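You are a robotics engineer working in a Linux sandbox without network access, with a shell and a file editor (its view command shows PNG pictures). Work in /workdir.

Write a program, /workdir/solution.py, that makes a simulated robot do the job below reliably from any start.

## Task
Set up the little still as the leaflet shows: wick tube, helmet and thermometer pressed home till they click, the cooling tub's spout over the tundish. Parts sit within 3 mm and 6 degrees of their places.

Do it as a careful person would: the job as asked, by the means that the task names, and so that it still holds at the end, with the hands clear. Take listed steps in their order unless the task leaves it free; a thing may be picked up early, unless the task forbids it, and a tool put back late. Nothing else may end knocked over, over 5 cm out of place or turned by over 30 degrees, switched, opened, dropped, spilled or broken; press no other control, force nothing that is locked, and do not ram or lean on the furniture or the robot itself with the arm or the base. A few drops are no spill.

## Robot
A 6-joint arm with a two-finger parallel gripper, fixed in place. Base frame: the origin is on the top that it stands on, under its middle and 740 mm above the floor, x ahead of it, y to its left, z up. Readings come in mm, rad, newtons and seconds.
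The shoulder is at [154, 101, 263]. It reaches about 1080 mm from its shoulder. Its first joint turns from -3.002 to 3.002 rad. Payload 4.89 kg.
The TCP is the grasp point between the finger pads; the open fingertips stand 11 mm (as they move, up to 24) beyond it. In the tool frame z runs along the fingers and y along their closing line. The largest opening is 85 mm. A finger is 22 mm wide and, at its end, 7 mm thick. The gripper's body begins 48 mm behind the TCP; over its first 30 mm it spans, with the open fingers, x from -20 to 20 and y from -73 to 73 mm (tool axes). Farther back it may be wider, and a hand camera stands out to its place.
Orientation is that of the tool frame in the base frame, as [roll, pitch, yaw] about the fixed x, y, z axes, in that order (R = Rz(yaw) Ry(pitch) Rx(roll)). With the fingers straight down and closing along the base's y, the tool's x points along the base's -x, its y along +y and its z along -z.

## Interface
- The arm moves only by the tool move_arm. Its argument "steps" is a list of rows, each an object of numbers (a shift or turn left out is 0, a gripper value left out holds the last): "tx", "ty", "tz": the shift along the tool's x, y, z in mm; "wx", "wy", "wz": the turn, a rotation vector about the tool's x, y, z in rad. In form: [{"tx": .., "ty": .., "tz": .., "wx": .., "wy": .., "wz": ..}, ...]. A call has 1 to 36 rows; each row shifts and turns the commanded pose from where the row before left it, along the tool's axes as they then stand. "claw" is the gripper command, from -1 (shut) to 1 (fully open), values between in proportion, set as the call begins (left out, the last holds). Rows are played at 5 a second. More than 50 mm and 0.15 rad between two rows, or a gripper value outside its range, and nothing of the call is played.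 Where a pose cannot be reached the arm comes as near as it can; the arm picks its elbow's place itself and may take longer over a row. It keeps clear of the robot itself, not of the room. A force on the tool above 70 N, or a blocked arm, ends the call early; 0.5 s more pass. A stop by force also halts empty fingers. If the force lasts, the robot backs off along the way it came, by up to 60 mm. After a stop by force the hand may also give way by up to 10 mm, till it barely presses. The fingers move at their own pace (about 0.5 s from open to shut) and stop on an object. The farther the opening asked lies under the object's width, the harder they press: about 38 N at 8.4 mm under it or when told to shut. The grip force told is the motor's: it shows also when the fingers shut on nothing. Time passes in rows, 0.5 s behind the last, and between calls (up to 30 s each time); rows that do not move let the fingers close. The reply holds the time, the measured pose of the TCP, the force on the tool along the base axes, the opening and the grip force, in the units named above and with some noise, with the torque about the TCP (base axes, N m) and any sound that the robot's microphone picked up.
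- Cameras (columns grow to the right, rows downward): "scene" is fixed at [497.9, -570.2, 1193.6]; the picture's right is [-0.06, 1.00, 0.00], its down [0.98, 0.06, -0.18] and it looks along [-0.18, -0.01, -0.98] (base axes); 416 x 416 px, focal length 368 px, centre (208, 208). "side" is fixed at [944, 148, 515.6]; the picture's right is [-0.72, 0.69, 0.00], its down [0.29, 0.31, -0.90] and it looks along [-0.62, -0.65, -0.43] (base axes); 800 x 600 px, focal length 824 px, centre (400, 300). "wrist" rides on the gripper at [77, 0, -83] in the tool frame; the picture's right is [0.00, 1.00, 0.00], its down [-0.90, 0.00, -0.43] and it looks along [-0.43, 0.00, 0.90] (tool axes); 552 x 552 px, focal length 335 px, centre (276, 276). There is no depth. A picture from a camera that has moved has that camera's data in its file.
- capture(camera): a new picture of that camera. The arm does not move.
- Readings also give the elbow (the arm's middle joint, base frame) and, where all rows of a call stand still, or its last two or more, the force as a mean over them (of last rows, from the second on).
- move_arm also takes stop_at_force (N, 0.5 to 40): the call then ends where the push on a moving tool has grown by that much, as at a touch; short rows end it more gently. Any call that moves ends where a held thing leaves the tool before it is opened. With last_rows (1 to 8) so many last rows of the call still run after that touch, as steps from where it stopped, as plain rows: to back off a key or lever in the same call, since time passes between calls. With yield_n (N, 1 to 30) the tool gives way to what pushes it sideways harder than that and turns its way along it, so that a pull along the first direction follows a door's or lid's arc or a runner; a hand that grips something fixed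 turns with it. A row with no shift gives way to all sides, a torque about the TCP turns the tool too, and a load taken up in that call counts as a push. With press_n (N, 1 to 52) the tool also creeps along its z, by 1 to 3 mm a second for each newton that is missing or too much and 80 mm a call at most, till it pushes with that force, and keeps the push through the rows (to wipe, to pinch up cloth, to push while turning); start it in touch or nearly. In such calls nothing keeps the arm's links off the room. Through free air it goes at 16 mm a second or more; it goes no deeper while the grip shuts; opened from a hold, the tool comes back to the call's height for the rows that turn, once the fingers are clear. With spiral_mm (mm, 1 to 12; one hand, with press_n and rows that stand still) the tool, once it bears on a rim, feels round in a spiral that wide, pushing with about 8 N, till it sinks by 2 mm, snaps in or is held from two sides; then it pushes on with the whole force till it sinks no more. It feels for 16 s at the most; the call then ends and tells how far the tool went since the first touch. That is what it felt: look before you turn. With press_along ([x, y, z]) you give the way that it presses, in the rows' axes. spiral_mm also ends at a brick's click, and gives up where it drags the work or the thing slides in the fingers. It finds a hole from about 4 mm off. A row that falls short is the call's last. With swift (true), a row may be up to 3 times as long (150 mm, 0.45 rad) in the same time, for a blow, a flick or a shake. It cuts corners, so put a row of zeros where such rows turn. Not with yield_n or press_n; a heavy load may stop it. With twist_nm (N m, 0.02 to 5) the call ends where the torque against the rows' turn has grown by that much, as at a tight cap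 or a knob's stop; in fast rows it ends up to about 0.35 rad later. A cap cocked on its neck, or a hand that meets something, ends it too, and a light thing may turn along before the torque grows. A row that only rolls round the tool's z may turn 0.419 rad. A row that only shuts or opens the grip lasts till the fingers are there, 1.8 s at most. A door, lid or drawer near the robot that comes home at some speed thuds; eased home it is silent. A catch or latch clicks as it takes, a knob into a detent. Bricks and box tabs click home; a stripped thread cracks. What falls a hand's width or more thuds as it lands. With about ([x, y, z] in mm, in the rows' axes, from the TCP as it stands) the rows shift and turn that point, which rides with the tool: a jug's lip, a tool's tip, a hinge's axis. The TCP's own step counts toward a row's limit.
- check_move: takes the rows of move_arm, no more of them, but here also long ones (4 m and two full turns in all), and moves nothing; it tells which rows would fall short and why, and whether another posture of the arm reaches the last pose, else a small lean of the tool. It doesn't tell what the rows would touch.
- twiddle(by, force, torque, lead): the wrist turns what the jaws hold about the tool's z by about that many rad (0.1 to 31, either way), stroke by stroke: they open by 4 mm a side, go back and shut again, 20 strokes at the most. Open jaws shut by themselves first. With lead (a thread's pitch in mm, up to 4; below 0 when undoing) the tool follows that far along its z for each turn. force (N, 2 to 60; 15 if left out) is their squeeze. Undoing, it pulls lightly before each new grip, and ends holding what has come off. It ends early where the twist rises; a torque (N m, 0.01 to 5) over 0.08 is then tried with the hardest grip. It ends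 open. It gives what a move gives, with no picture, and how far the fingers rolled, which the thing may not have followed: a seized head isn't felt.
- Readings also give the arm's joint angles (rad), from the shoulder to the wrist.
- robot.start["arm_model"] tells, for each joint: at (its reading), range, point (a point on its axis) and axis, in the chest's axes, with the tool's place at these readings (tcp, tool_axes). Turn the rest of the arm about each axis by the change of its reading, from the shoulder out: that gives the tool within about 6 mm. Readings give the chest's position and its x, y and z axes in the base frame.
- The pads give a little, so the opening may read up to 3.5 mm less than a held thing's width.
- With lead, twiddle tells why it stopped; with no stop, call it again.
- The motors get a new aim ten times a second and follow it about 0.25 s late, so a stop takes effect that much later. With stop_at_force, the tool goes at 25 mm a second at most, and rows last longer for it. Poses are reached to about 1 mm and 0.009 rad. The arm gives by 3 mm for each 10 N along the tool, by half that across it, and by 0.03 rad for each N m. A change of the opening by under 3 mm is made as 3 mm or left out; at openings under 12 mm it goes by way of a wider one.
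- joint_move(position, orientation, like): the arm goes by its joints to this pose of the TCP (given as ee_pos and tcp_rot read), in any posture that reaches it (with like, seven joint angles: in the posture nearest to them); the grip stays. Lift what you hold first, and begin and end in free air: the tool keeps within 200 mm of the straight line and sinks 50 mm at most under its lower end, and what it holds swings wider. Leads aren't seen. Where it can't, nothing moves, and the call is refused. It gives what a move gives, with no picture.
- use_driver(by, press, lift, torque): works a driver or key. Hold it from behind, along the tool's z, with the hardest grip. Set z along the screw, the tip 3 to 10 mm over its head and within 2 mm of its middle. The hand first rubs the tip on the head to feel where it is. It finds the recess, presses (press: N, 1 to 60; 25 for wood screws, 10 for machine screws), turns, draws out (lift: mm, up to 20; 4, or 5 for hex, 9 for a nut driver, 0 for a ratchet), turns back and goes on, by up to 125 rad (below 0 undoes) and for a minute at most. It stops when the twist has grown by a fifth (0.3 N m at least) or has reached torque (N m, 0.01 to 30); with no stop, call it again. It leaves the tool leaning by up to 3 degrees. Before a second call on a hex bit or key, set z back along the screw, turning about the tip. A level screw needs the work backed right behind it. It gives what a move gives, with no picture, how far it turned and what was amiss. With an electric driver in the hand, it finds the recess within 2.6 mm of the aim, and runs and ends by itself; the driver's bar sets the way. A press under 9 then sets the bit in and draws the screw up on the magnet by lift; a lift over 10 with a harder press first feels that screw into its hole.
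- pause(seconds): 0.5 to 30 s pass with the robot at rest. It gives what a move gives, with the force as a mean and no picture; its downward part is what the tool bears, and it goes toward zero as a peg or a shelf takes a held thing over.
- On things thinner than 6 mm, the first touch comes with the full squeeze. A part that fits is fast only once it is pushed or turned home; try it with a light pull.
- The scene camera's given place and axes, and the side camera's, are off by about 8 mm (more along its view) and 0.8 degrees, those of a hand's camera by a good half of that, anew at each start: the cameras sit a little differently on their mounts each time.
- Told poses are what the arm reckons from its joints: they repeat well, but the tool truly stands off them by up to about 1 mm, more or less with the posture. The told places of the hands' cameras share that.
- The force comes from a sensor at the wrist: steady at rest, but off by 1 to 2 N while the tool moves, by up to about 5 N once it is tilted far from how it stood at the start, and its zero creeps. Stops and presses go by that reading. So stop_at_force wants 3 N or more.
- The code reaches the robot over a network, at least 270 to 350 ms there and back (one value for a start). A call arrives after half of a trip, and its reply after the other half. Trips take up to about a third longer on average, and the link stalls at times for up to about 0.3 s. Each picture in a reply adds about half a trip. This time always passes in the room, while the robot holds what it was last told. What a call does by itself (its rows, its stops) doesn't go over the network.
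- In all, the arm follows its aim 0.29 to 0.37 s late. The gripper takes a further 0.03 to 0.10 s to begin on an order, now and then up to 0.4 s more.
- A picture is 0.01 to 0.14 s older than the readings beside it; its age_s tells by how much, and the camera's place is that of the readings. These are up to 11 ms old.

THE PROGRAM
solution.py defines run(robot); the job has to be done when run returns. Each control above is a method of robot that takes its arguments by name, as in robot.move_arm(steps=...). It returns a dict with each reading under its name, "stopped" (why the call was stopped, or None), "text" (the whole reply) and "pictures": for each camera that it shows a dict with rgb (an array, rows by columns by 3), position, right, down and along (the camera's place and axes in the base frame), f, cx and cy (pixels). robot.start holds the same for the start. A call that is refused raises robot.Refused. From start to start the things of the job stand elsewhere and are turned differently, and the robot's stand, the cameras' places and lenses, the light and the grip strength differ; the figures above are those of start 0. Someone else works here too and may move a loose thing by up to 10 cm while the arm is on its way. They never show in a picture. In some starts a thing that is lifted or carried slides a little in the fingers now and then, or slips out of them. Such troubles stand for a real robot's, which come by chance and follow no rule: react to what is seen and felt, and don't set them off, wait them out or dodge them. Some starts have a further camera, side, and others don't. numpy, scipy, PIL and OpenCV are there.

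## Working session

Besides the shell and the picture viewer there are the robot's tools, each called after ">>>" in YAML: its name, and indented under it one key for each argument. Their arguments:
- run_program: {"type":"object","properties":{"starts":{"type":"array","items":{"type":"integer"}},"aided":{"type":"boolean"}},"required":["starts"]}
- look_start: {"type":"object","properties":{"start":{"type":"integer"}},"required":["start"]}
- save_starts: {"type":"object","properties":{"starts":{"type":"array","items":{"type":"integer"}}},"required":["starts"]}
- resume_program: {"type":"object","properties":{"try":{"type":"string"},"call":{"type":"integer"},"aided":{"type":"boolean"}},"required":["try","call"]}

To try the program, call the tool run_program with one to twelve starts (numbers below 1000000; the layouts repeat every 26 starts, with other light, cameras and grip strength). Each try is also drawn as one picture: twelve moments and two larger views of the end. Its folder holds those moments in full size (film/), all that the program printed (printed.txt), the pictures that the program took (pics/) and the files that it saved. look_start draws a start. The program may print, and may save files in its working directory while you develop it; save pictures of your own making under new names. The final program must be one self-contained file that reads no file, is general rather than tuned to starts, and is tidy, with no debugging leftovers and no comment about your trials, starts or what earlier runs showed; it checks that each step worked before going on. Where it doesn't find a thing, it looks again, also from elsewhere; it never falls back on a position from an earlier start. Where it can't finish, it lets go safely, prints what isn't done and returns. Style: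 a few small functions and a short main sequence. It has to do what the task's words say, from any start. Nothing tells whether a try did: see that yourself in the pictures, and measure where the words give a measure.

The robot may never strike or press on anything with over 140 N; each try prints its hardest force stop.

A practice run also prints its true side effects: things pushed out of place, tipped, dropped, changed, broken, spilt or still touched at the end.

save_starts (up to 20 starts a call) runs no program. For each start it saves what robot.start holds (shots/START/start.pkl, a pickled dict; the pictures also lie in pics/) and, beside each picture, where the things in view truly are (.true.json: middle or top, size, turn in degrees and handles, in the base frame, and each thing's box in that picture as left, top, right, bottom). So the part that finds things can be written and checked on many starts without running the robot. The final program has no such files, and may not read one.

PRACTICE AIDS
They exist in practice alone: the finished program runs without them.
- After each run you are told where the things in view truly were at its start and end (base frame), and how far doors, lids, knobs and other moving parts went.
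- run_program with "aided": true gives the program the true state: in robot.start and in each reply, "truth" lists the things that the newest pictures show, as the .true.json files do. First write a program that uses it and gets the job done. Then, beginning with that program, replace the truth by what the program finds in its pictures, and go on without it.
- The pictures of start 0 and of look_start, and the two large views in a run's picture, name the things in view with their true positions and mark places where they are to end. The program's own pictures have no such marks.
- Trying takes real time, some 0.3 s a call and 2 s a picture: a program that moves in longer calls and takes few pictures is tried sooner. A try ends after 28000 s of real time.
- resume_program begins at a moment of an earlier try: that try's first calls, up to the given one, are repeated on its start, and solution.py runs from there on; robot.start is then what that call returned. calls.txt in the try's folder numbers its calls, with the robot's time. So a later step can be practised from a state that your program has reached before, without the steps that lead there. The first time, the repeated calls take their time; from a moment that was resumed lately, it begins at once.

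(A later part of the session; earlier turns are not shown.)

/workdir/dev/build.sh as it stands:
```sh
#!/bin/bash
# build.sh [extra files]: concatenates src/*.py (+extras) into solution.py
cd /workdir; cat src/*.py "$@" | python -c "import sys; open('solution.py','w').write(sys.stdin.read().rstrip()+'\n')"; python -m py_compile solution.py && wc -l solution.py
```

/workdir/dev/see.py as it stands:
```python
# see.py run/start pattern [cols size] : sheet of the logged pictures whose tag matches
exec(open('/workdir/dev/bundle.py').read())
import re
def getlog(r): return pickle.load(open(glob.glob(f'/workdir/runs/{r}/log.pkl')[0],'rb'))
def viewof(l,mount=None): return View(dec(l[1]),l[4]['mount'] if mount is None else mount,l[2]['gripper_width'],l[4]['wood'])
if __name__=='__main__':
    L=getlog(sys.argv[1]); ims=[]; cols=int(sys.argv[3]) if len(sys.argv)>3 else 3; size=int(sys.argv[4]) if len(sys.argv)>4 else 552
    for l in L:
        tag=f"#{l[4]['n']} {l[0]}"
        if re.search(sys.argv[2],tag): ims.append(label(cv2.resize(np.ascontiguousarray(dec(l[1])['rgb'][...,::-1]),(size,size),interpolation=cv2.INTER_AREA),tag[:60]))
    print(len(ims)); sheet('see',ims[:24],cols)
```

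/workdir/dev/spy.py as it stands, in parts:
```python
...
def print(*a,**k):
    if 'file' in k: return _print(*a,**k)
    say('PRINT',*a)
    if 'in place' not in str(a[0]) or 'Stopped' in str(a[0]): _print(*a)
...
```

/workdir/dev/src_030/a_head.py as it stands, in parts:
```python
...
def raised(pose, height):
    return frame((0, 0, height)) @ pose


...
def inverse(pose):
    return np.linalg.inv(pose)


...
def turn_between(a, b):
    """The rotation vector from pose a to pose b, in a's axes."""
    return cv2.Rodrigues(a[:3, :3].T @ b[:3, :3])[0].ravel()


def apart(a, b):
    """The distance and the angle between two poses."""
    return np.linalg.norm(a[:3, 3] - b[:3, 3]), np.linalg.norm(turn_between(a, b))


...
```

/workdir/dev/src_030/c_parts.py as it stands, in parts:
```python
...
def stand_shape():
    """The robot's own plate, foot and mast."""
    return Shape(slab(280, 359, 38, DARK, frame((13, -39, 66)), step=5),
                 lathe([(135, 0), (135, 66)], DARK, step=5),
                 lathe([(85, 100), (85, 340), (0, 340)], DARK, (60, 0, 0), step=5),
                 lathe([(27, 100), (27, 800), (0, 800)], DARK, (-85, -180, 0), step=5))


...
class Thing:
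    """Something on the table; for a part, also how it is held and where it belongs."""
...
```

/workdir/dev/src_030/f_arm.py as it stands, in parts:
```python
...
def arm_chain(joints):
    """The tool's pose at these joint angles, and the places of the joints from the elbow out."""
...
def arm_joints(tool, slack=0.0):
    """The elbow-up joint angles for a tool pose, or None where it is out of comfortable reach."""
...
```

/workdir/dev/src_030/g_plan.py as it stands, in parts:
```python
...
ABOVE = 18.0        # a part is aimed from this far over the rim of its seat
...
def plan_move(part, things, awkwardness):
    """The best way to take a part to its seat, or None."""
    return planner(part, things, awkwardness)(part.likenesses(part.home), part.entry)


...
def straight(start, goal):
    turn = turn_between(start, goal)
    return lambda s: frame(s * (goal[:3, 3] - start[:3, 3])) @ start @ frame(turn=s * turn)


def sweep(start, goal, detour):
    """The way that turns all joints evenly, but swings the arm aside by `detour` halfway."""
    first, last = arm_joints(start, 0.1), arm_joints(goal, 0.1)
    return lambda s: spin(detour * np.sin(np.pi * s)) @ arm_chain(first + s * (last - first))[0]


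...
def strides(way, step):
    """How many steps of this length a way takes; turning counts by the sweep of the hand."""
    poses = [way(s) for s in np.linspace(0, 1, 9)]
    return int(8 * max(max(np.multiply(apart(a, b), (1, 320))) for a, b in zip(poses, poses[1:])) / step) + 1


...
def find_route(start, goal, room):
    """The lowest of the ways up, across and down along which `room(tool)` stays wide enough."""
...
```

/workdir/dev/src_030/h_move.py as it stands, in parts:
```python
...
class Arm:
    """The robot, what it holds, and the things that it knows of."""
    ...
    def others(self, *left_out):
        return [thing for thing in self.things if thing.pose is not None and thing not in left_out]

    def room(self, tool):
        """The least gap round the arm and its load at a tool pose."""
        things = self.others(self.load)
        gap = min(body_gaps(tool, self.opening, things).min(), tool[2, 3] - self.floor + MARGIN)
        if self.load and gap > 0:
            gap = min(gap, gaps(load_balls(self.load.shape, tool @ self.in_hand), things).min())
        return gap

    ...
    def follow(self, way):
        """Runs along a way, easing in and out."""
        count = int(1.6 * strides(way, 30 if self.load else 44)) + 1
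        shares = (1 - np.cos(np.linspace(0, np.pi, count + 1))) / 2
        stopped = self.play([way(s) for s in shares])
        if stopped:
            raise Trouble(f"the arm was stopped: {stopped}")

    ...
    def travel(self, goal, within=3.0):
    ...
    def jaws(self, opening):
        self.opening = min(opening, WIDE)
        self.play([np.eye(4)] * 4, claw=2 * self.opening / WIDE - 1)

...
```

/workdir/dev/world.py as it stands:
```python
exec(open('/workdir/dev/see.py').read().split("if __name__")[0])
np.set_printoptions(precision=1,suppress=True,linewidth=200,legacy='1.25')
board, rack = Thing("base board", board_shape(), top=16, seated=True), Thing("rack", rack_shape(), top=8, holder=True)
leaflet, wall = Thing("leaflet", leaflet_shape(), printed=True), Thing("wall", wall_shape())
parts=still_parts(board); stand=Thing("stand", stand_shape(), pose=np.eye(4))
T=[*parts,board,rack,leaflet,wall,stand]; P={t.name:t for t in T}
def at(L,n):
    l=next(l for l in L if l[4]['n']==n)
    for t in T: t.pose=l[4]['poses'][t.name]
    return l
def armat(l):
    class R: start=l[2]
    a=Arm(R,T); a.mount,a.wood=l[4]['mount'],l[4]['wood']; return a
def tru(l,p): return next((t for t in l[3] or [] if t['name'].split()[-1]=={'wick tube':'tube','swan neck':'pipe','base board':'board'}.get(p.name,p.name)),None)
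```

>>> run_program:
  starts: [143,144,146,148,149,151,152,153,155]
  aided: true

```text
start 143: the program ran to its end; ended at 1300 s after 601 calls; force stops 0; side effects: none; picture: runs/031_start143/film.png
truly, at the start (base frame, mm): spirit burner middle [384.0, -796.0, 16.0], turned -179.0 degrees; iron trivet middle [235.0, -930.0, 35.0], turned 37.0 degrees; copper boiler middle [269.0, -749.0, 36.0], turned 137.0 degrees; mash sieve middle [416.0, -523.0, 16.0], turned -98.0 degrees; sample flask middle [436.0, -617.0, 22.0], turned 126.0 degrees; enamel tundish middle [160.0, -463.0, 16.0], turned -78.0 degrees; cooling tub middle [-16.0, -549.0, 34.0], turned -104.0 degrees; copper worm middle [410.0, -429.0, 42.0], turned 51.0 degrees; swan neck pipe middle [180.0, -251.0, 53.0], turned 90.0 degrees; brass wick tube middle [140.0, -631.0, 10.0], turned -44.0 degrees; copper helmet middle [351.0, -931.0, 35.0], turned -88.0 degrees; still thermometer middle [367.0, -626.0, 12.0], turned -3.0 degrees; leaflet middle [-32.0, -872.0, 133.0], turned 83.0 degrees
truly, at the end (base frame, mm): spirit burner middle [240.0, -630.0, 32.0], turned -176.0 degrees; iron trivet middle [239.0, -631.0, 51.0], turned 90.0 degrees; copper boiler middle [240.0, -631.0, 116.0], turned 137.0 degrees; mash sieve middle [240.0, -630.0, 149.0], turned -124.0 degrees; sample flask middle [300.0, -470.0, 38.0], turned 109.0 degrees; enamel tundish middle [300.0, -470.0, 62.0], turned -82.0 degrees; cooling tub middle [258.0, -471.0, 126.0], turned 89.0 degrees; copper worm middle [241.0, -470.0, 138.0], turned 33.0 degrees; swan neck pipe middle [240.0, -551.0, 206.0], turned 90.0 degrees; brass wick tube middle [240.0, -630.0, 52.0], turned 17.0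 degrees; copper helmet middle [240.0, -631.0, 177.0], turned -43.0 degrees; still thermometer middle [240.0, -630.0, 252.0], turned -19.0 degrees
burner: it slipped out of the fingers
sieve: something has been moved

start 144: the program ran to its end; ended at 1214 s after 554 calls; force stops 0; side effects: none; picture: runs/031_start144/film.png
truly, at the start (base frame, mm): spirit burner middle [387.0, -761.0, 16.0], turned 61.0 degrees; iron trivet middle [383.0, -886.0, 35.0], turned 31.0 degrees; copper boiler middle [394.0, -609.0, 36.0], turned -100.0 degrees; mash sieve middle [515.0, -754.0, 16.0], turned -175.0 degrees; sample flask middle [432.0, -281.0, 22.0], turned 82.0 degrees; enamel tundish middle [280.0, -245.0, 16.0], turned 118.0 degrees; cooling tub middle [405.0, -177.0, 34.0], turned -165.0 degrees; copper worm middle [384.0, 22.0, 20.0], turned -97.0 degrees; swan neck pipe middle [230.0, -101.0, 53.0], turned 90.0 degrees; brass wick tube middle [201.0, -371.0, 10.0], turned 0.0 degrees; copper helmet middle [261.0, -651.0, 35.0], turned -73.0 degrees; still thermometer middle [309.0, -68.0, 20.0], turned 64.0 degrees
truly, at the end (base frame, mm): spirit burner middle [290.0, -480.0, 32.0], turned 32.0 degrees; iron trivet middle [290.0, -480.0, 51.0], turned -30.0 degrees; copper boiler middle [290.0, -480.0, 116.0], turned -99.0 degrees; mash sieve middle [290.0, -480.0, 149.0], turned 171.0 degrees; sample flask middle [350.0, -321.0, 38.0], turned 19.0 degrees; enamel tundish middle [350.0, -321.0, 62.0], turned 29.0 degrees; cooling tub middle [307.0, -320.0, 126.0], turned 93.0 degrees; copper worm middle [289.0, -321.0, 138.0], turned 151.0 degrees; swan neck pipe middle [290.0, -401.0, 206.0], turned 90.0 degrees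; brass wick tube middle [290.0, -480.0, 52.0], turned 31.0 degrees; copper helmet middle [290.0, -480.0, 177.0], turned -17.0 degrees; still thermometer middle [290.0, -480.0, 252.0], turned -41.0 degrees
helmet: something has been moved

start 146: the program ran to its end; ended at 1081 s after 543 calls; force stops 0; side effects: none; picture: runs/031_start146/film.png
truly, at the start (base frame, mm): spirit burner middle [309.0, -818.0, 16.0], turned -147.0 degrees; iron trivet middle [365.0, -925.0, 35.0], turned 5.0 degrees; copper boiler middle [154.0, -797.0, 36.0], turned 1.0 degrees; mash sieve middle [379.0, -426.0, 16.0], turned 87.0 degrees; sample flask middle [370.0, -332.0, 22.0], turned -63.0 degrees; enamel tundish middle [263.0, -314.0, 24.0], turned -83.0 degrees; cooling tub middle [384.0, -202.0, 34.0], turned -165.0 degrees; copper worm middle [54.0, -383.0, 42.0], turned 144.0 degrees; swan neck pipe middle [180.0, -251.0, 53.0], turned 90.0 degrees; brass wick tube middle [419.0, -282.0, 10.0], turned -180.0 degrees; copper helmet middle [426.0, -611.0, 35.0], turned 134.0 degrees; still thermometer middle [406.0, -504.0, 12.0], turned 167.0 degrees
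truly, at the end (base frame, mm): spirit burner middle [240.0, -629.0, 32.0], turned -86.0 degrees; iron trivet middle [240.0, -630.0, 51.0], turned -30.0 degrees; copper boiler middle [239.0, -629.0, 116.0], turned 0.0 degrees; mash sieve middle [240.0, -629.0, 149.0], turned 72.0 degrees; sample flask middle [299.0, -471.0, 38.0], turned -62.0 degrees; enamel tundish middle [299.0, -471.0, 62.0], turned -104.0 degrees; cooling tub middle [256.0, -470.0, 126.0], turned 90.0 degrees; copper worm middle [239.0, -469.0, 138.0], turned 167.0 degrees; swan neck pipe middle [239.0, -550.0, 206.0], turned 90.0 degrees; brass wick tube middle [240.0, -629.0, 52.0], turned 137.0 degrees; copper helmet middle [239.0, -629.0, 177.0], turned 114.0 degrees; still thermometer middle [240.0, -630.0, 252.0], turned -165.0 degrees

start 148: the program ran to its end; ended at 1437 s after 630 calls; force stops 0; side effects: none; picture: runs/031_start148/film.png
truly, at the start (base frame, mm): spirit burner middle [206.0, -755.0, 16.0], turned -99.0 degrees; iron trivet middle [257.0, -897.0, 35.0], turned -108.0 degrees; copper boiler middle [466.0, -510.0, 36.0], turned 86.0 degrees; mash sieve middle [373.0, -938.0, 16.0], turned 128.0 degrees; sample flask middle [172.0, -561.0, 22.0], turned -167.0 degrees; enamel tundish middle [373.0, -79.0, 16.0], turned -112.0 degrees; cooling tub middle [470.0, -159.0, 34.0], turned -172.0 degrees; copper worm middle [460.0, -339.0, 42.0], turned -172.0 degrees; swan neck pipe middle [230.0, -251.0, 53.0], turned 90.0 degrees; brass wick tube middle [114.0, -390.0, 10.0], turned -136.0 degrees; copper helmet middle [442.0, -788.0, 35.0], turned 161.0 degrees; still thermometer middle [210.0, -648.0, 12.0], turned -3.0 degrees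; leaflet middle [13.0, -743.0, 133.0], turned 90.0 degrees
truly, at the end (base frame, mm): spirit burner middle [290.0, -630.0, 32.0], turned -99.0 degrees; iron trivet middle [291.0, -630.0, 51.0], turned 90.0 degrees; copper boiler middle [291.0, -629.0, 116.0], turned 76.0 degrees; mash sieve middle [291.0, -630.0, 149.0], turned 172.0 degrees; sample flask middle [349.0, -470.0, 38.0], turned 177.0 degrees; enamel tundish middle [349.0, -470.0, 62.0], turned -124.0 degrees; cooling tub middle [308.0, -470.0, 126.0], turned 90.0 degrees; copper worm middle [291.0, -470.0, 138.0], turned 169.0 degrees; swan neck pipe middle [291.0, -550.0, 206.0], turned 90.0 degrees; brass wick tube middle [290.0, -630.0, 52.0], turned -120.0 degrees; copper helmet middle [291.0, -629.0, 177.0], turned 147.0 degrees; still thermometer middle [291.0, -629.0, 252.0], turned -4.0 degrees
tub: it slipped out of the fingers

start 149: the program ran to its end; ended at 1186 s after 546 calls; force stops 0; side effects: none; picture: runs/031_start149/film.png
truly, at the start (base frame, mm): spirit burner middle [12.0, 561.0, 16.0], turned 148.0 degrees; iron trivet middle [147.0, 940.0, 35.0], turned 174.0 degrees; copper boiler middle [196.0, 797.0, 36.0], turned 61.0 degrees; mash sieve middle [-6.0, 671.0, 16.0], turned 84.0 degrees; sample flask middle [69.0, 293.0, 22.0], turned 120.0 degrees; enamel tundish middle [259.0, 576.0, 16.0], turned 172.0 degrees; cooling tub middle [4.0, 394.0, 34.0], turned -142.0 degrees; copper worm middle [-34.0, 290.0, 42.0], turned -28.0 degrees; swan neck pipe middle [220.0, 251.0, 53.0], turned -90.0 degrees; brass wick tube middle [268.0, 473.0, 10.0], turned -170.0 degrees; copper helmet middle [70.0, 816.0, 35.0], turned 57.0 degrees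; still thermometer middle [176.0, 231.0, 20.0], turned -76.0 degrees
truly, at the end (base frame, mm): spirit burner middle [160.0, 630.0, 32.0], turned 133.0 degrees; iron trivet middle [161.0, 630.0, 51.0], turned 30.0 degrees; copper boiler middle [161.0, 629.0, 116.0], turned 51.0 degrees; mash sieve middle [160.0, 630.0, 149.0], turned 69.0 degrees; sample flask middle [100.0, 469.0, 38.0], turned -179.0 degrees; enamel tundish middle [100.0, 469.0, 62.0], turned 35.0 degrees; cooling tub middle [143.0, 469.0, 126.0], turned -90.0 degrees; copper worm middle [160.0, 468.0, 138.0], turned 28.0 degrees; swan neck pipe middle [160.0, 550.0, 206.0], turned -90.0 degrees; brass wick tube middle [160.0, 630.0, 52.0], turned -154.0 degrees; copper helmet middle [161.0, 629.0, 177.0], turned 42.0 degrees; still thermometer middle [161.0, 629.0, 252.0], turned -152.0 degrees

start 151: the program ran to its end; ended at 2312 s after 806 calls; force stops 0; side effects: lt helmet on the floor; picture: runs/031_start151/film.png
truly, at the start (base frame, mm): spirit burner middle [427.0, -347.0, 16.0], turned 88.0 degrees; iron trivet middle [374.0, -748.0, 35.0], turned -91.0 degrees; copper boiler middle [111.0, -424.0, 36.0], turned -111.0 degrees; mash sieve middle [445.0, -576.0, 16.0], turned 2.0 degrees; sample flask middle [384.0, -184.0, 22.0], turned 11.0 degrees; enamel tundish middle [445.0, -227.0, 16.0], turned 136.0 degrees; cooling tub middle [422.0, 31.0, 34.0], turned 168.0 degrees; copper worm middle [391.0, -86.0, 42.0], turned -104.0 degrees; swan neck pipe middle [228.0, -100.0, 53.0], turned 90.0 degrees; brass wick tube middle [187.0, -308.0, 10.0], turned 137.0 degrees; copper helmet middle [512.0, -764.0, 35.0], turned 117.0 degrees;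 still thermometer middle [450.0, -487.0, 12.0], turned -157.0 degrees
truly, at the end (base frame, mm): spirit burner middle [289.0, -478.0, 32.0], turned 74.0 degrees; iron trivet middle [289.0, -479.0, 51.0], turned -150.0 degrees; copper boiler middle [289.0, -478.0, 116.0], turned -94.0 degrees; mash sieve middle [288.0, -478.0, 149.0], turned 1.0 degrees; sample flask middle [384.0, -184.0, 22.0], turned 11.0 degrees; enamel tundish middle [445.0, -227.0, 16.0], turned 136.0 degrees; cooling tub middle [422.0, 31.0, 34.0], turned 168.0 degrees; copper worm middle [391.0, -86.0, 42.0], turned -104.0 degrees; swan neck pipe middle [228.0, -100.0, 53.0], turned 90.0 degrees; brass wick tube middle [289.0, -478.0, 52.0], turned 92.0 degrees; copper helmet middle [1156.0, -387.0, -716.0], turned 103.0 degrees; still thermometer middle [450.0, -487.0, 12.0], turned -157.0 degrees
trivet: it slipped out of the fingers
helmet: it slipped out of the fingers
Stopped, as the helmet is nowhere in sight. Not done: helmet, flask, tundish, tub, worm, swan neck, thermometer.

start 152: the program ran to its end; ended at 1452 s after 622 calls; force stops 0; side effects: none; picture: runs/031_start152/film.png
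truly, at the start (base frame, mm): spirit burner middle [442.0, -588.0, 16.0], turned -71.0 degrees; iron trivet middle [255.0, -909.0, 35.0], turned -1.0 degrees; copper boiler middle [240.0, -738.0, 36.0], turned 66.0 degrees; mash sieve middle [439.0, -421.0, 16.0], turned -23.0 degrees; sample flask middle [279.0, -3.0, 22.0], turned 62.0 degrees; enamel tundish middle [393.0, -289.0, 16.0], turned -178.0 degrees; cooling tub middle [459.0, -200.0, 34.0], turned 27.0 degrees; copper worm middle [174.0, -415.0, 20.0], turned -93.0 degrees; swan neck pipe middle [229.0, -201.0, 53.0], turned 90.0 degrees; copper helmet middle [372.0, -826.0, 35.0], turned -140.0 degrees; still thermometer middle [525.0, -513.0, 12.0], turned -157.0 degrees
truly, at the end (base frame, mm): spirit burner middle [289.0, -580.0, 32.0], turned -85.0 degrees; iron trivet middle [289.0, -580.0, 51.0], turned -30.0 degrees; copper boiler middle [289.0, -581.0, 116.0], turned 64.0 degrees; mash sieve middle [289.0, -580.0, 149.0], turned -38.0 degrees; sample flask middle [350.0, -420.0, 38.0], turned 62.0 degrees; enamel tundish middle [350.0, -420.0, 62.0], turned -176.0 degrees; cooling tub middle [306.0, -422.0, 126.0], turned 86.0 degrees; copper worm middle [289.0, -421.0, 138.0], turned -138.0 degrees; swan neck pipe middle [289.0, -501.0, 206.0], turned 90.0 degrees; copper helmet middle [289.0, -581.0, 177.0], turned -164.0 degrees; still thermometer middle [289.0, -580.0, 252.0], turned -172.0 degrees
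tub: it does not sit right
worm: it has swung too far in the fingers

start 153: the program ran to its end; ended at 2267 s after 923 calls; force stops 1, the hardest at 73 N; side effects: none; picture: runs/031_start153/film.png
truly, at the start (base frame, mm): spirit burner middle [441.0, -755.0, 16.0], turned 95.0 degrees; iron trivet middle [274.0, -920.0, 35.0], turned 42.0 degrees; copper boiler middle [229.0, -692.0, 36.0], turned 46.0 degrees; mash sieve middle [496.0, -451.0, 16.0], turned 126.0 degrees; sample flask middle [499.0, -352.0, 22.0], turned 63.0 degrees; enamel tundish middle [285.0, -96.0, 24.0], turned -123.0 degrees; cooling tub middle [430.0, -211.0, 34.0], turned -53.0 degrees; copper worm middle [137.0, -344.0, 42.0], turned 8.0 degrees; swan neck pipe middle [230.0, -151.0, 53.0], turned 90.0 degrees; brass wick tube middle [194.0, -317.0, 10.0], turned -110.0 degrees; copper helmet middle [515.0, -556.0, 35.0], turned -154.0 degrees; still thermometer middle [182.0, -397.0, 12.0], turned -98.0 degrees
truly, at the end (base frame, mm): spirit burner middle [291.0, -530.0, 32.0], turned 81.0 degrees; iron trivet middle [290.0, -530.0, 51.0], turned 90.0 degrees; copper boiler middle [290.0, -529.0, 116.0], turned 60.0 degrees; mash sieve middle [290.0, -528.0, 149.0], turned 110.0 degrees; sample flask middle [349.0, -371.0, 38.0], turned 49.0 degrees; enamel tundish middle [349.0, -371.0, 62.0], turned -66.0 degrees; cooling tub middle [307.0, -369.0, 126.0], turned 90.0 degrees; copper worm middle [290.0, -368.0, 138.0], turned 36.0 degrees; swan neck pipe middle [290.0, -449.0, 206.0], turned 90.0 degrees; brass wick tube middle [291.0, -530.0, 52.0], turned -19.0 degrees; copper helmet middle [290.0, -529.0, 177.0], turned 172.0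 degrees; still thermometer middle [290.0, -528.0, 252.0], turned -175.0 degrees
trivet: it slipped out of the fingers
helmet: something has been moved
tundish: it slipped out of the fingers
thermometer: the arm does not get there
thermometer: the arm does not get there
thermometer: the arm does not get there

start 155: the program ran to its end; ended at 1401 s after 621 calls; force stops 0; side effects: none; picture: runs/031_start155/film.png
truly, at the start (base frame, mm): spirit burner middle [460.0, -675.0, 16.0], turned -178.0 degrees; iron trivet middle [344.0, -918.0, 35.0], turned 164.0 degrees; copper boiler middle [123.0, -543.0, 36.0], turned -174.0 degrees; mash sieve middle [381.0, -729.0, 16.0], turned -153.0 degrees; sample flask middle [388.0, -181.0, 22.0], turned -112.0 degrees; enamel tundish middle [134.0, -422.0, 16.0], turned -78.0 degrees; cooling tub middle [436.0, -285.0, 34.0], turned 130.0 degrees; copper worm middle [56.0, -272.0, 42.0], turned 25.0 degrees; swan neck pipe middle [229.0, -201.0, 53.0], turned 90.0 degrees; brass wick tube middle [436.0, -448.0, 10.0], turned 33.0 degrees; copper helmet middle [482.0, -540.0, 35.0], turned 136.0 degrees; still thermometer middle [404.0, -554.0, 12.0], turned 60.0 degrees
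truly, at the end (base frame, mm): spirit burner middle [289.0, -580.0, 32.0], turned -178.0 degrees; iron trivet middle [290.0, -580.0, 51.0], turned -30.0 degrees; copper boiler middle [290.0, -580.0, 116.0], turned -159.0 degrees; mash sieve middle [289.0, -580.0, 149.0], turned -168.0 degrees; sample flask middle [350.0, -421.0, 38.0], turned -128.0 degrees; enamel tundish middle [350.0, -421.0, 62.0], turned -49.0 degrees; cooling tub middle [307.0, -421.0, 126.0], turned 90.0 degrees; copper worm middle [289.0, -421.0, 138.0], turned -111.0 degrees; swan neck pipe middle [289.0, -501.0, 206.0], turned 90.0 degrees; brass wick tube middle [289.0, -580.0, 52.0], turned 17.0 degrees; copper helmet middle [290.0, -580.0, 177.0], turned 131.0 degrees; still thermometer middle [289.0, -581.0, 252.0], turned 29.0 degrees
worm: it slipped out of the fingers
```

```bash
cd /workdir; cat dev/tr.sh; dev/tr.sh 031_start151 'trivet|helmet' | cut -c1-220 | head -70
```

```text
#!/bin/bash
# tr.sh run part-regex : trace lines of those parts
awk -v pat="$2" '/ == /{on=($0~pat)} on' /workdir/runs/$1/trace.txt | cut -c1-${3:-170}
#122 == trivet 337.4 try 0 err [0.9 0.8 0. ] tilt 0.0/0 yaw -0.3
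#122   plan_move cost 0.4 w 14.5 lift 14 lean 0/0 at [ 352.6 -783.8   80.3]
#127   locate 0.55 moved [-0.4  0.2  0. ] err [0.4 0.9 0. ] tilt 0.0/0 yaw 0.0
#133   locate 0.48 moved [ 0.  -0.2  0. ] err [0.5 0.8 0. ] tilt 0.0/0 yaw 0.1
#139   locate 0.43 moved [-0.   0.6  0. ] err [0.4 0.3 0. ] tilt 0.0/0 yaw 0.1
#140   take width 12.8 F [-0.1 -0.3 -2.3]
#142    MOVE trivet:follow<travel<put<move_home [] wrist_force: [0.2, -0.7, 0.5] | gripper_width: 0.0 | stopped in row 11: the held thing left the tool
#142   put TROUBLE it slipped out of the fingers
#142 PRINT trivet: it slipped out of the fingers
#144   let_go 
#146    TRUTH MOVED trivet [374.0, -747.0, 35.0] [325.0, -603.0, 35.0] 180
#150   jogged 0.44 -> 0.60 tilt 179 -> 180 at [ 325.4 -602.    35. ]
#150   identify found [('trivet', 0.6)] missing [] 8s
#150   find_nearby trivet err [0.4 1.  0. ] tilt 179.6/180 9s
#150   search trivet err [0.4 1.  0. ] tilt 179.6/180 9s
#150   recheck 
#156   jogged 0.65 -> 0.65 tilt 180 -> 180 at [ 325.3 -602.    35.2]
#156   study trivet err [0.3 1.  0.2] tilt 179.9/180
#156 == trivet 417.1 try 1 err [0.3 1.  0.2] tilt 179.9/180
#156   plan_move None
#156   plan_regrip cost 20.1 lean 45/39 to [ 336.  -635.2   74.1] tilt 97 9s
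#163   locate 0.60 moved [-0.5  0.3  0. ] err [-0.1  1.3  0.2] tilt 179.9/180
#169   locate 0.46 moved [ 0.3 -0.2  0. ] err [-0.   1.2  0.2] tilt 179.6/180
#175    TRUTH MOVED trivet [325.0, -603.0, 35.0] [328.0, -600.0, 35.0] 180
#175   locate 0.26 moved [1.7 1.2 0. ] err [-1.3 -0.7  0.2] tilt 179.6/180
#176   take width 12.5 F [ 0.3 -0.3 -2.1]
#184   set_down 
#190   jogged 0.20 -> 0.67 tilt 98 -> 87 at [ 317.  -672.5   48. ]
#190   study trivet err [1.  0.5 0. ] tilt 87.0/87
#190 == trivet 514.7 try 2 err [1.  0.5 0. ] tilt 87.0/87
#190   plan_move cost 8.2 w 14.5 lift 17 lean 42/45 at [ 257.7 -658.2   64.4]
#196   locate 0.47 moved [ 0.3 -0.7  0. ] err [ 1.5 -0.   0. ] tilt 87.0/87
#202   locate 0.42 moved [ 0.1  0.  -0.1] err [ 1.5 -0.  -0. ] tilt 86.9/87
#208   locate 0.28 moved [3.1 1.  0. ] err [ 2.2 -0.3 -1. ] tilt 86.9/86
#209   take width 12.8 F [ 1.2  0.  -1.4]
#213   check_hold 0.32 d [ 0.1  0.  -0.1] [0. 0. 0.] err [-0.   1.6 -1.9] tilt 0.7/1 yaw 2.9
#213   sighted base board [-0.3  0. ] + [-0.  0.]
#218   lower True [0.9 0.8 2.6] F [ 1.4  2.2 -1.9]
#221   press clicked False sank [ 0.1  0.  -3. ] calls 3 F [-0.9  2.4  9.7]
#228   seat True [ 0.9  0.9 -0.4] F [1.1 1.2 3.4]
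#234   misfit trivet 0.13 score 0.49 crown [-0.2  0.1 -0.3] err [ 1.3  0.9 -0.3] tilt 0.5/0 yaw -0.1
#234   sighted trivet [0. 0.] + [ 0.  -0.1]
#234 PRINT trivet: in place
#311 == helmet 746.4 try 0 err [0.5 1.  0. ] tilt 0.0/0
#311   plan_move cost 0.9 w 20 lift 14 lean 0/0 at [ 512.5 -763.    79.1]
#317   locate 0.69 moved [-0.2  0.   0. ] err [0.3 1.  0. ] tilt 0.0/0
#323   locate 0.69 moved [-0.3  0.1  0. ] err [0.  1.1 0. ] tilt 0.0/0
#329   locate 0.67 moved [ 0.4 -0.2  0. ] err [0.5 0.8 0. ] tilt 0.0/0
#330   take width 20.3 F [ 0.  -0.6 -0.8]
#332    MOVE helmet:follow<travel<put<move_home [] wrist_force: [-0.2, -0.6, 1.0] | gripper_width: 0.0 | stopped in row 9: the held thing left the tool
#332   put TROUBLE it slipped out of the fingers
#332 PRINT helmet: it slipped out of the fingers
#333    MOVE helmet:jaws<release<let_go ['claw'] wrist_force: [0.0, -1.0, 0.9] | gripper_width: 32.8 | heard: thud, thud
#334   let_go 
#336    TRUTH MOVED helmet [512.0, -764.0, 35.0] [1156.0, -387.0, -716.0] 116
#340   identify found [] missing ['helmet']
#340   identify found [] missing ['helmet']
#340   identify found [] missing ['helmet']
#350   jogged 0.19 -> 0.19 tilt 71 -> 71 at [ 309.3 -520.7   49.1]
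#350   identify found [] missing ['helmet']
#358   identify found [] missing ['helmet']
#364   identify found [] missing ['helmet']
#371   identify found [] missing ['helmet']
#377   identify found [] missing ['helmet']
#377   find_nearby helmet none 29s
#398   survey 10
#398   identify found [] missing ['helmet']
#398   jogged 0.24 -> 0.24 tilt 85 -> 85 at [ 251.7 -417.2   46.5]
#398   identify found [] missing ['helmet'] 11s
#398   jogged 0.24 -> 0.24 tilt 85 -> 85 at [ 251.7 -417.2   46.5]
```

```bash
cd /workdir && grep -n "stopped" runs/031_start153/trace.txt | cut -c1-300; dev/tr.sh 031_start153 'thermometer' | cut -c1-220 | head -70
```

```text
63:#139    MOVE trivet:follow<travel<put<move_home [] wrist_force: [0.1, -0.4, -1.4] | gripper_width: 0.0 | stopped in row 16: the held thing left the tool
176:#439    MOVE tundish:follow<travel<put<move_home [] wrist_force: [-0.4, 0.1, -1.2] | gripper_width: 0.0 | heard: thud | stopped in row 13: the held thing left the tool
299:#829    MOVE thermometer:follow<travel<set_down<let_go [] wrist_force: [0.2, -1.0, 1.8] | gripper_width: 27.6 | stops so far: 1, the hardest at 73 N | stopped in row 35: the force on the tool passed its limit at 73 N (the readings are from after the stop)
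300:#829   set_down TROUBLE the arm was stopped: stopped in row 35: the force on the tool passed its limit at 73 N (the readings are from after the stop); the commanded pose is now the measured one
#644 == thermometer 1472.9 try 0 err [-0.   1.   0.5] tilt 179.8/180
#644   plan_move None
#644   plan_regrip cost 22.6 lean 30/60 to [ 499.  -451.5   22.6] tilt 90 20s
#650   locate 0.66 moved [ 0.1 -0.2  0. ] err [0.  0.8 0.5] tilt 179.8/180
#656   locate 0.57 moved [-0.2  0.1  0.2] err [-0.2  0.9  0.7] tilt 179.9/180
#662   locate 0.50 moved [-0.6 -0.   0. ] err [0.2 0.9 0.7] tilt 179.9/180
#663   take width 27.9 F [-0.9 -1.1 -1.6]
#670   set_down 
#678   jogged 0.49 -> 0.49 tilt 90 -> 90 at [ 485.2 -447.5   14.3]
#678   study thermometer err [0.2 0.5 0.3] tilt 89.9/90
#678 == thermometer 1581.8 try 1 err [0.2 0.5 0.3] tilt 89.9/90
#678   plan_move cost 19.7 w 28 lift 14 lean 15/105 at [ 483.1 -447.7   32.5]
#682   locate 0.46 moved [ 0.1 -0.   0. ] err [0.3 0.5 0.3] tilt 89.9/90
#688   locate 0.46 moved [-0.   0.1  0. ] err [0.3 0.5 0.3] tilt 89.9/90
#694   locate 0.38 moved [-0.2  0.7  0. ] err [0.1 1.1 0.3] tilt 89.9/90
#695   take width 27.6 F [-0.1 -1.3 -2.5]
#701   put TROUBLE the arm does not get there
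#701 PRINT thermometer: the arm does not get there
#711   set_down 
#711   let_go 
#719   find_nearby thermometer err [ 0.4  0.7 -0.3] tilt 89.8/90
#723   misfit swan neck 0.29 score 0.63 crown [-0.8 -0.4  0.5] err [-0.3  0.   1.3] tilt 0.1/0 yaw -0.2
#729   misfit tundish 0.34 score 0.68 crown [-0.6 -0.7  0.8] err [0.7 1.3 0.3] tilt 0.6/0
#729   recheck 
#739   jogged 0.46 -> 0.46 tilt 90 -> 90 at [ 486.2 -447.3   14.1]
#739   study thermometer err [0.2 0.7 0.1] tilt 90.0/90
#739 == thermometer 1755.0 try 2 err [0.2 0.7 0.1] tilt 90.0/90
#739   plan_move cost 27.7 w 28 lift 14 lean 15/105 at [ 484.  -447.3   32.3]
#745   locate 0.43 moved [-0.1  0.1  0. ] err [0.1 0.8 0.1] tilt 90.0/90
#751   locate 0.45 moved [ 0.  -0.   0.1] err [0.1 0.8 0.2] tilt 90.0/90
#757   locate 0.42 moved [0.  1.4 0. ] err [0.1 1.1 0.2] tilt 90.0/90
#758   take width 27.3 F [-1. -1. -2.]
#764   put TROUBLE the arm does not get there
#764 PRINT thermometer: the arm does not get there
#771   set_down 
#771   let_go 
#779   find_nearby thermometer err [0.4 0.5 0.1] tilt 89.9/90
#783   misfit swan neck 0.24 score 0.69 crown [-0.6 -0.4  0.5] err [-0.1  0.1  1.3] tilt 0.2/0 yaw -0.1
#790   misfit tundish 0.32 score 0.67 crown [-0.6 -0.7  0.8] err [0.8 1.3 0.4] tilt 0.2/0
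#790   recheck 
#801   jogged 0.48 -> 0.48 tilt 90 -> 90 at [ 486.9 -446.6   14.4]
#801   study thermometer err [-0.1  0.4  0.4] tilt 90.0/90
#801 == thermometer 1957.5 try 3 err [-0.1  0.4  0.4] tilt 90.0/90
#801   plan_move cost 36.0 w 28 lift 14 lean 21/105 at [ 485.3 -441.4   33.8]
#807   locate 0.39 moved [-0.  0.  0.] err [-0.1  0.4  0.4] tilt 90.0/90
#813   locate 0.43 moved [-0.1 -0.  -0.2] err [-0.2  0.4  0.1] tilt 90.2/90
#819   locate 0.40 moved [-0.3  0.8  0. ] err [-0.5  1.   0.1] tilt 90.2/90
#820   take width 27.9 F [-0.1 -1.2 -2.4]
#826   put TROUBLE the arm does not get there
#826 PRINT thermometer: the arm does not get there
#829    MOVE thermometer:follow<travel<set_down<let_go [] wrist_force: [0.2, -1.0, 1.8] | gripper_width: 27.6 | stops so far: 1, the hardest at 73 N | stopped in row 35: 
#829   set_down TROUBLE the arm was stopped: stopped in row 35: the force on the tool passed its limit at 73 N (the readings are from after the stop); the commanded pose 
#832   let_go 
#836    TRUTH MOVED thermometer [487.0, -447.0, 14.0] [446.0, -446.0, 9.0] 48
#840   find_nearby thermometer err [0.7 0.2 1.1] tilt 77.7/48
#845   misfit swan neck 0.35 score 0.59 crown [-1.  -0.3  0.4] err [-0.1  0.   1. ] tilt 0.7/0 yaw -0.2
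#853   misfit tundish 0.37 score 0.68 crown [-0.7 -0.8  0.7] err [0.6 1.2 0.2] tilt 0.4/0
#853   recheck 
#862   jogged 0.18 -> 0.64 tilt 78 -> 49 at [ 446.2 -445.1    9.4]
#862   study thermometer err [0.2 0.9 0.4] tilt 49.1/48
#862 == thermometer 2138.4 try 4 err [0.2 0.9 0.4] tilt 49.1/48
#862   plan_move cost 13.7 w 28 lift 14 lean 26/75 at [ 449.8 -443.2   32.7]
#867   locate 0.50 moved [-0.   0.2  0. ] err [0.1 1.2 0.4] tilt 49.1/48
#873   locate 0.46 moved [ 0.3 -0.3  0. ] err [0.3 1.  0.4] tilt 49.1/48
#879   locate 0.53 moved [-0.9  0.5  0. ] err [0.5 1.4 0.4] tilt 49.1/48
#880   take width 27.6 F [-0.6 -0.8 -2.3]
#886   check_hold 0.69 d [ 2.4 -0.1 -0.5] [ 0.   0.3 -0. ] err [-0.3 -0.5  2.3] tilt 0.2/1
#886   sighted swan neck [ 0.1 -0. ] + [0.4 0.6]
#891   lower True [-0.4 -0.3  8.6] F [ 0.3  0.  -0.1]
#896    MOVE thermometer:follow<shift<press<seat<put<move_home [] wrist_force: [-2.0, -1.6, 11.1] | gripper_width: 27.3 | heard: snap | stops so far: 1, the hardest at 73
```

```bash
cd /workdir && ls runs/031_start153; sed -n '694,712p;819,833p' runs/031_start153/calls.txt | cut -c1-330
```

```text
calls.txt
film
film.png
log.pkl
pics
poses.pkl
printed.txt
solution.py
trace.txt
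694 1612.4 s capture
695 1614.1 s move_arm
696 1618.6 s move_arm
697 1626.9 s move_arm
698 1635.1 s move_arm
699 1638.0 s move_arm
700 1640.3 s move_arm
701 1641.5 s move_arm
702 1644.0 s move_arm
703 1652.3 s move_arm
704 1660.5 s move_arm
705 1665.0 s move_arm
706 1667.8 s move_arm
707 1669.2 s move_arm
708 1670.7 s move_arm
709 1673.2 s move_arm
710 1675.0 s move_arm
711 1676.8 s move_arm
712 1678.2 s move_arm
819 2004.2 s capture
820 2005.8 s move_arm
821 2010.9 s move_arm
822 2019.2 s move_arm
823 2027.5 s move_arm
824 2030.8 s move_arm
825 2033.6 s move_arm
826 2034.9 s move_arm
827 2036.9 s move_arm
828 2045.2 s move_arm
829 2052.9 s move_arm
830 2054.3 s move_arm
831 2056.1 s move_arm
832 2058.0 s move_arm
833 2059.4 s move_arm
```

View /workdir/runs/031_start151/film.png

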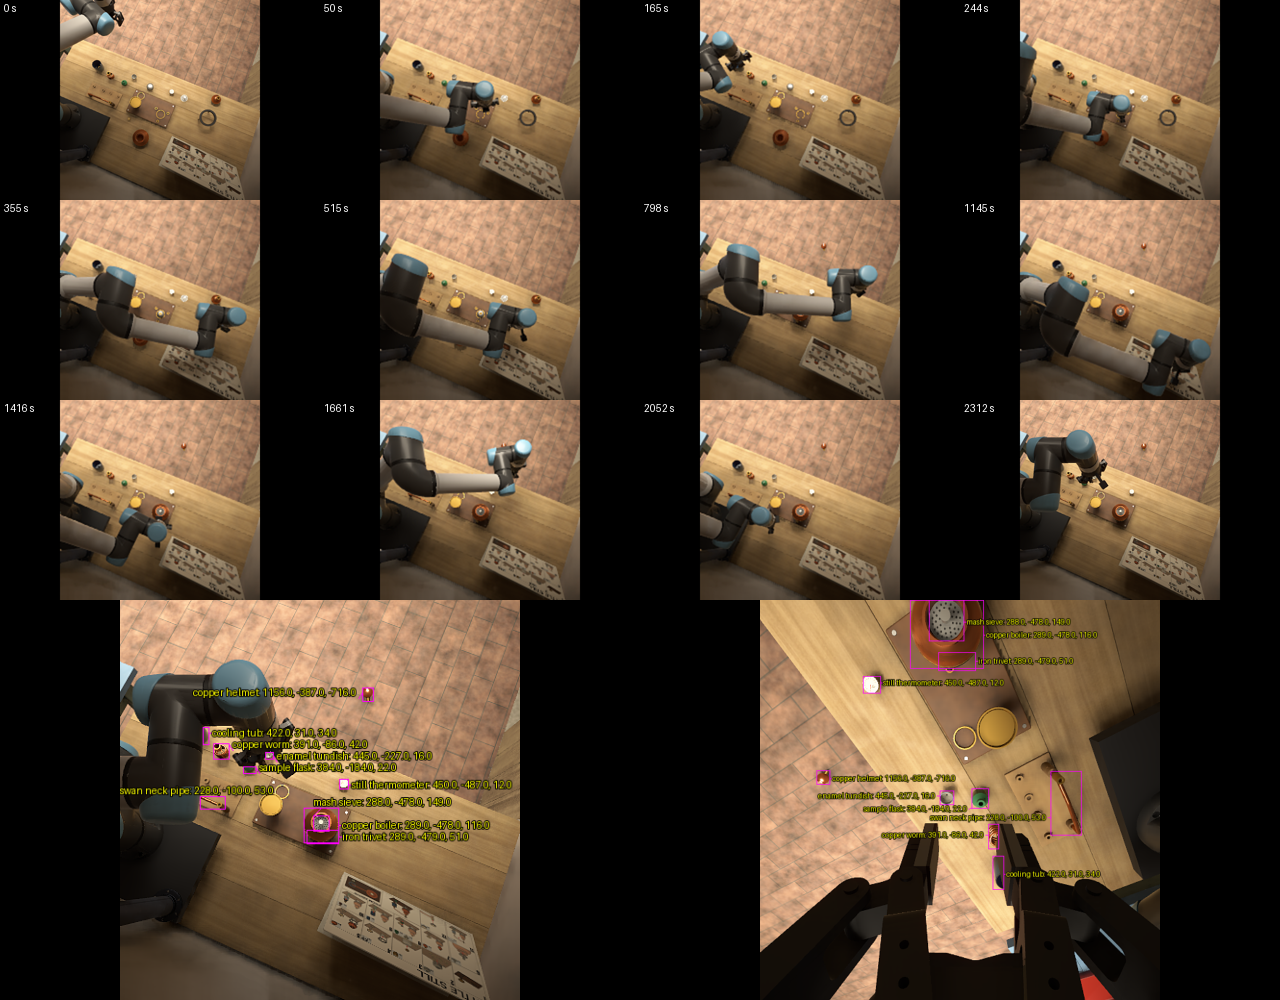

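```bash
cd /workdir && export OMP_NUM_THREADS=1 OPENBLAS_NUM_THREADS=1 && cat > /tmp/q1.py <<'EOF'
exec(open('/workdir/dev/world.py').read())
np.set_printoptions(precision=2)
L=getlog('031_start153')
l=at(L,682); 
for t in T: t.seated=t.name in l[4]['seated']
arm=armat(at(L,678)); p=parts[-1]
l=at(L,682)
pl=plan_move(p,arm.others(p),arm.awkwardness); print(pl.cost,pl.pick[:3],pl.drop[:3],sep='\n')
goal=raised(pl.drop,p.entry+ABOVE)
print('pick',arm_joints(pl.pick),'drop',arm_joints(goal))
l=at(L,694); arm=armat(l); arm.load=p; arm.in_hand=inverse(arm.tool)@p.pose; arm.opening=27.6
st=raised(arm.tool,14)
R=find_route(st,goal,arm.room)
for w in R:
    print('way',strides(w,30))
    for s in np.linspace(0,1,6): print('  ',w(s)[:3,3],arm_joints(w(s),0.2),round(arm.room(w(s)),1))
print(arm_chain(arm_joints(goal))[1])
EOF
python /tmp/q1.py; ls runs/031_start153/film; ls runs/031_start153/pics | tail -3
```

```text
19.198451822912602
[[   0.97   -0.01   -0.26  483.15]
 [  -0.     -1.      0.01 -447.72]
 [  -0.26   -0.01   -0.97   32.52]]
[[  -0.26   -0.     -0.97  307.6 ]
 [   0.     -1.      0.   -528.97]
 [  -0.97    0.      0.26  254.12]]
pick [-0.95  0.75  1.66  2.25  1.78  2.21] drop [-1.02  1.12  0.82 -0.11  2.54 -2.74]
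way 7
   [ 482.5 -447.7   46.8] [-0.95  0.72  1.66  2.21  1.78  2.21] 14.4
   [ 482.5 -447.7   82.8] [-0.95  0.67  1.64  2.14  1.78  2.21] 25.0
   [ 482.5 -447.7  118.8] [-0.95  0.61  1.63  2.06  1.78  2.21] 25.0
   [ 482.5 -447.7  154.8] [-0.95  0.56  1.6   1.99  1.78  2.21] 25.0
   [ 482.5 -447.7  190.8] [-0.95  0.52  1.56  1.91  1.78  2.21] 25.0
   [ 482.5 -447.7  226.8] [-0.95  0.48  1.52  1.83  1.78  2.21] 25.0
way 71
   [ 482.5 -447.7  226.8] [-0.95  0.48  1.52  1.83  1.78  2.21] 25.0
   [ 422.87 -438.37  222.59] [-0.97  0.59  1.37  1.41  1.93  1.22] 25.0
   [ 371.59 -435.88  247.46] [-0.98  0.7   1.21  1.    2.08  0.23] 25.0
   [ 334.92 -449.27  289.53] [-0.99  0.81  1.06  0.58  2.23 -0.76] 23.3
   [ 314.48 -481.49  333.93] [-1.01  0.93  0.91  0.16  2.38 -1.75] 25.0
   [ 307.6  -528.97  367.12] [-1.02  1.04  0.75 -0.25  2.54 -2.74] 25.0
way 3
   [ 307.6  -528.97  367.12] [-1.02  1.04  0.75 -0.25  2.54 -2.74] 25.0
   [ 307.6  -528.97  350.32] [-1.02  1.05  0.77 -0.22  2.54 -2.74] 25.0
   [ 307.6  -528.97  333.52] [-1.02  1.07  0.79 -0.19  2.54 -2.74] 25.0
   [ 307.6  -528.97  316.72] [-1.02  1.08  0.8  -0.16  2.54 -2.74] 22.9
   [ 307.6  -528.97  299.92] [-1.02  1.1   0.81 -0.14  2.54 -2.74] 15.9
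   [ 307.6  -528.97  283.12] [-1.02  1.12  0.82 -0.11  2.54 -2.74] 12.5
[[ 376.38 -254.34  449.03]
 [ 265.51 -322.23  449.03]
 [ 456.82 -634.65  309.52]
 [ 565.12 -568.33  309.52]
 [ 541.35 -529.51  220.48]
 [ 462.15 -529.33  241.71]]
00_0s.png
01_54s.png
02_170s.png
03_253s.png
04_353s.png
05_554s.png
06_765s.png
07_1159s.png
08_1353s.png
09_1582s.png
10_1968s.png
11_2267s.png
979_wrist.png
982_wrist.json
982_wrist.png
```

```bash
cd /workdir && cat > /tmp/x1.py <<'EOF'


def run(robot):
    np.set_printoptions(precision=2,suppress=True,linewidth=200)
    arm = Arm(robot, [Thing("stand", stand_shape(), pose=np.eye(4))]); arm.jaws(28)
    goal = arm_chain([-1.02,1.12,0.82,-0.11,2.54,-2.74])[0]
    first = arm_chain([-0.95,0.48,1.52,1.83,1.78,2.21])[0]
    arm.travel(first)
    def rows(poses):
        steps = [(*(inverse(a) @ b)[:3, 3], *turn_between(a, b)) for a, b in zip(poses, poses[1:])]
        return [dict(zip(("tx", "ty", "tz", "wx", "wy", "wz"), map(float, step))) for step in steps]
    def show(tag, g):
        print(tag, np.array(apart(arm.tool,g)), (arm.tool-g)[:3,3], arm.reply['joint angles'], '|', [l for l in arm.reply['text'].split('\n') if not l.startswith(('chest','joint','elbow','tcp_rot','time','ee_pos','torque','grip','mean','wrist'))], list(arm.reply))
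    top = raised(goal, 84)
    w = sweep(first, top, 0)
    print(robot.check_move(steps=rows([w(s) for s in np.linspace(0,1,20)]+[goal])))
    arm.follow(w); show('top', top)
    arm.follow(straight(top, goal)); show('goal', goal)
    print(robot.check_move(steps=rows([arm.tool, goal])))
    for k in range(2):
        arm.follow(straight(arm.tool, goal)); show('settle', goal)
    here = arm.tool
    arm.follow(sweep(here, first, 0)); show('back', first)
EOF
dev/build.sh /tmp/x1.py
```

```text
2169 solution.py
```

>>> run_program:
  starts: [153]
  aided: true

```text
start 153: the program ran to its end; ended at 47 s after 13 calls; force stops 0; side effects: none; picture: runs/032_start153/film.png
truly, at the start (base frame, mm): spirit burner middle [441.0, -755.0, 16.0], turned 95.0 degrees; iron trivet middle [274.0, -920.0, 35.0], turned 42.0 degrees; copper boiler middle [229.0, -692.0, 36.0], turned 46.0 degrees; mash sieve middle [496.0, -451.0, 16.0], turned 126.0 degrees; sample flask middle [499.0, -352.0, 22.0], turned 63.0 degrees; enamel tundish middle [285.0, -96.0, 24.0], turned -123.0 degrees; cooling tub middle [430.0, -211.0, 34.0], turned -53.0 degrees; copper worm middle [137.0, -344.0, 42.0], turned 8.0 degrees; swan neck pipe middle [230.0, -151.0, 53.0], turned 90.0 degrees; brass wick tube middle [194.0, -317.0, 10.0], turned -110.0 degrees; copper helmet middle [515.0, -556.0, 35.0], turned -154.0 degrees; still thermometer middle [182.0, -397.0, 12.0], turned -98.0 degrees
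truly, at the end (base frame, mm): spirit burner middle [441.0, -755.0, 16.0], turned 95.0 degrees; iron trivet middle [274.0, -920.0, 35.0], turned 42.0 degrees; copper boiler middle [229.0, -692.0, 36.0], turned 46.0 degrees; mash sieve middle [496.0, -451.0, 16.0], turned 126.0 degrees; sample flask middle [499.0, -352.0, 22.0], turned 63.0 degrees; enamel tundish middle [285.0, -96.0, 24.0], turned -123.0 degrees; cooling tub middle [430.0, -211.0, 34.0], turned -53.0 degrees; copper worm middle [137.0, -344.0, 42.0], turned 8.0 degrees; swan neck pipe middle [230.0, -151.0, 53.0], turned 90.0 degrees; brass wick tube middle [194.0, -317.0, 10.0], turned -110.0 degrees; copper helmet middle [515.0, -556.0, 35.0], turned -154.0 degrees; still thermometer middle [182.0, -397.0, 12.0], turned -98.0 degrees
0, 'foot_top_z': [0.0, 31.0]}, {'name': 'sample flask', 'centre': [499.0, -352.0, 22.0], 'size': [36.0, 36.0, 44.0], 'yaw': 63.0, 'tilt': 0, 'foot_top_z': [0.0, 44.0]}, {'name': 'enamel tundish', 'centre': [285.0, -96.0, 24.0], 'size': [30.0, 30.0, 31.0], 'yaw': -123.0, 'tilt': 0, 'foot_top_z': [8.0, 39.0]}, {'name': 'cooling tub', 'centre': [430.0, -211.0, 34.0], 'size': [58.0, 92.0, 68.0], 'yaw': -53.0, 'tilt': 0, 'foot_top_z': [0.0, 68.0]}, {'name': 'copper worm', 'centre': [137.0, -344.0, 42.0], 'size': [42.0, 42.0, 84.0], 'yaw': 8.0, 'tilt': 0, 'foot_top_z': [0.0, 84.0]}, {'name': 'swan neck pipe', 'centre': [230.0, -151.0, 53.0], 'size': [174.0, 15.0, 89.0], 'yaw': 90.0, 'tilt': 0, 'foot_top_z': [8.0, 97.0]}, {'name': 'brass wick tube', 'centre': [194.0, -317.0, 10.0], 'size': [16.0, 16.0, 19.0], 'yaw': -110.0, 'tilt': 0, 'foot_top_z': [0.0, 19.0]}, {'name': 'copper helmet', 'centre': [515.0, -556.0, 35.0], 'size': [59.0, 59.0, 70.0], 'yaw': -154.0, 'tilt': 0,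 'foot_top_z': [0.0, 70.0]}, {'name': 'still thermometer', 'centre': [182.0, -397.0, 12.0], 'size': [28.0, 28.0, 24.0], 'yaw': -98.0, 'tilt': 180, 'foot_top_z': [0.0, 24.0]}], 'pictures': {}}
settle [69.68  1.37] [ 7.22 48.42 49.58] [-1.005, 0.923, 0.0, 0.915, 0.178, 2.382, -1.705] | ["out of reach, approached as far as the arm can: row 3 (row 3: the arm would meet the robot's body; short by 3.0 mm and 0.052 rad)"] ['stopped', 'text', 'time', 'ee_pos', 'tcp_rot', 'wrist_force', 'torque', 'gripper_width', 'grip_force', 'joint angles', 'elbow', 'out of reach, approached as far as the arm can', "joints allow a turn about the tool's z of", 'chest position', 'chest axes', 'truth', 'pictures']
settle [69.68  1.37] [ 7.22 48.42 49.58] [-1.005, 0.923, 0.0, 0.915, 0.178, 2.382, -1.705] | ["out of reach, approached as far as the arm can: row 3 (row 3: the arm would meet the robot's body; short by 3.0 mm and 0.052 rad)"] ['stopped', 'text', 'time', 'ee_pos', 'tcp_rot', 'wrist_force', 'torque', 'gripper_width', 'grip_force', 'joint angles', 'elbow', 'out of reach, approached as far as the arm can', "joints allow a turn about the tool's z of", 'chest position', 'chest axes', 'truth', 'pictures']
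back [1.11 0.  ] [-0.45  0.76  0.69] [-0.951, 0.48, 0.0, 1.518, 1.826, 1.778, 2.208] | [] ['stopped', 'text', 'time', 'ee_pos', 'tcp_rot', 'wrist_force', 'torque', 'gripper_width', 'grip_force', 'joint angles', 'elbow', "joints allow a turn about the tool's z of", 'chest position', 'chest axes', 'truth', 'pictures']
```

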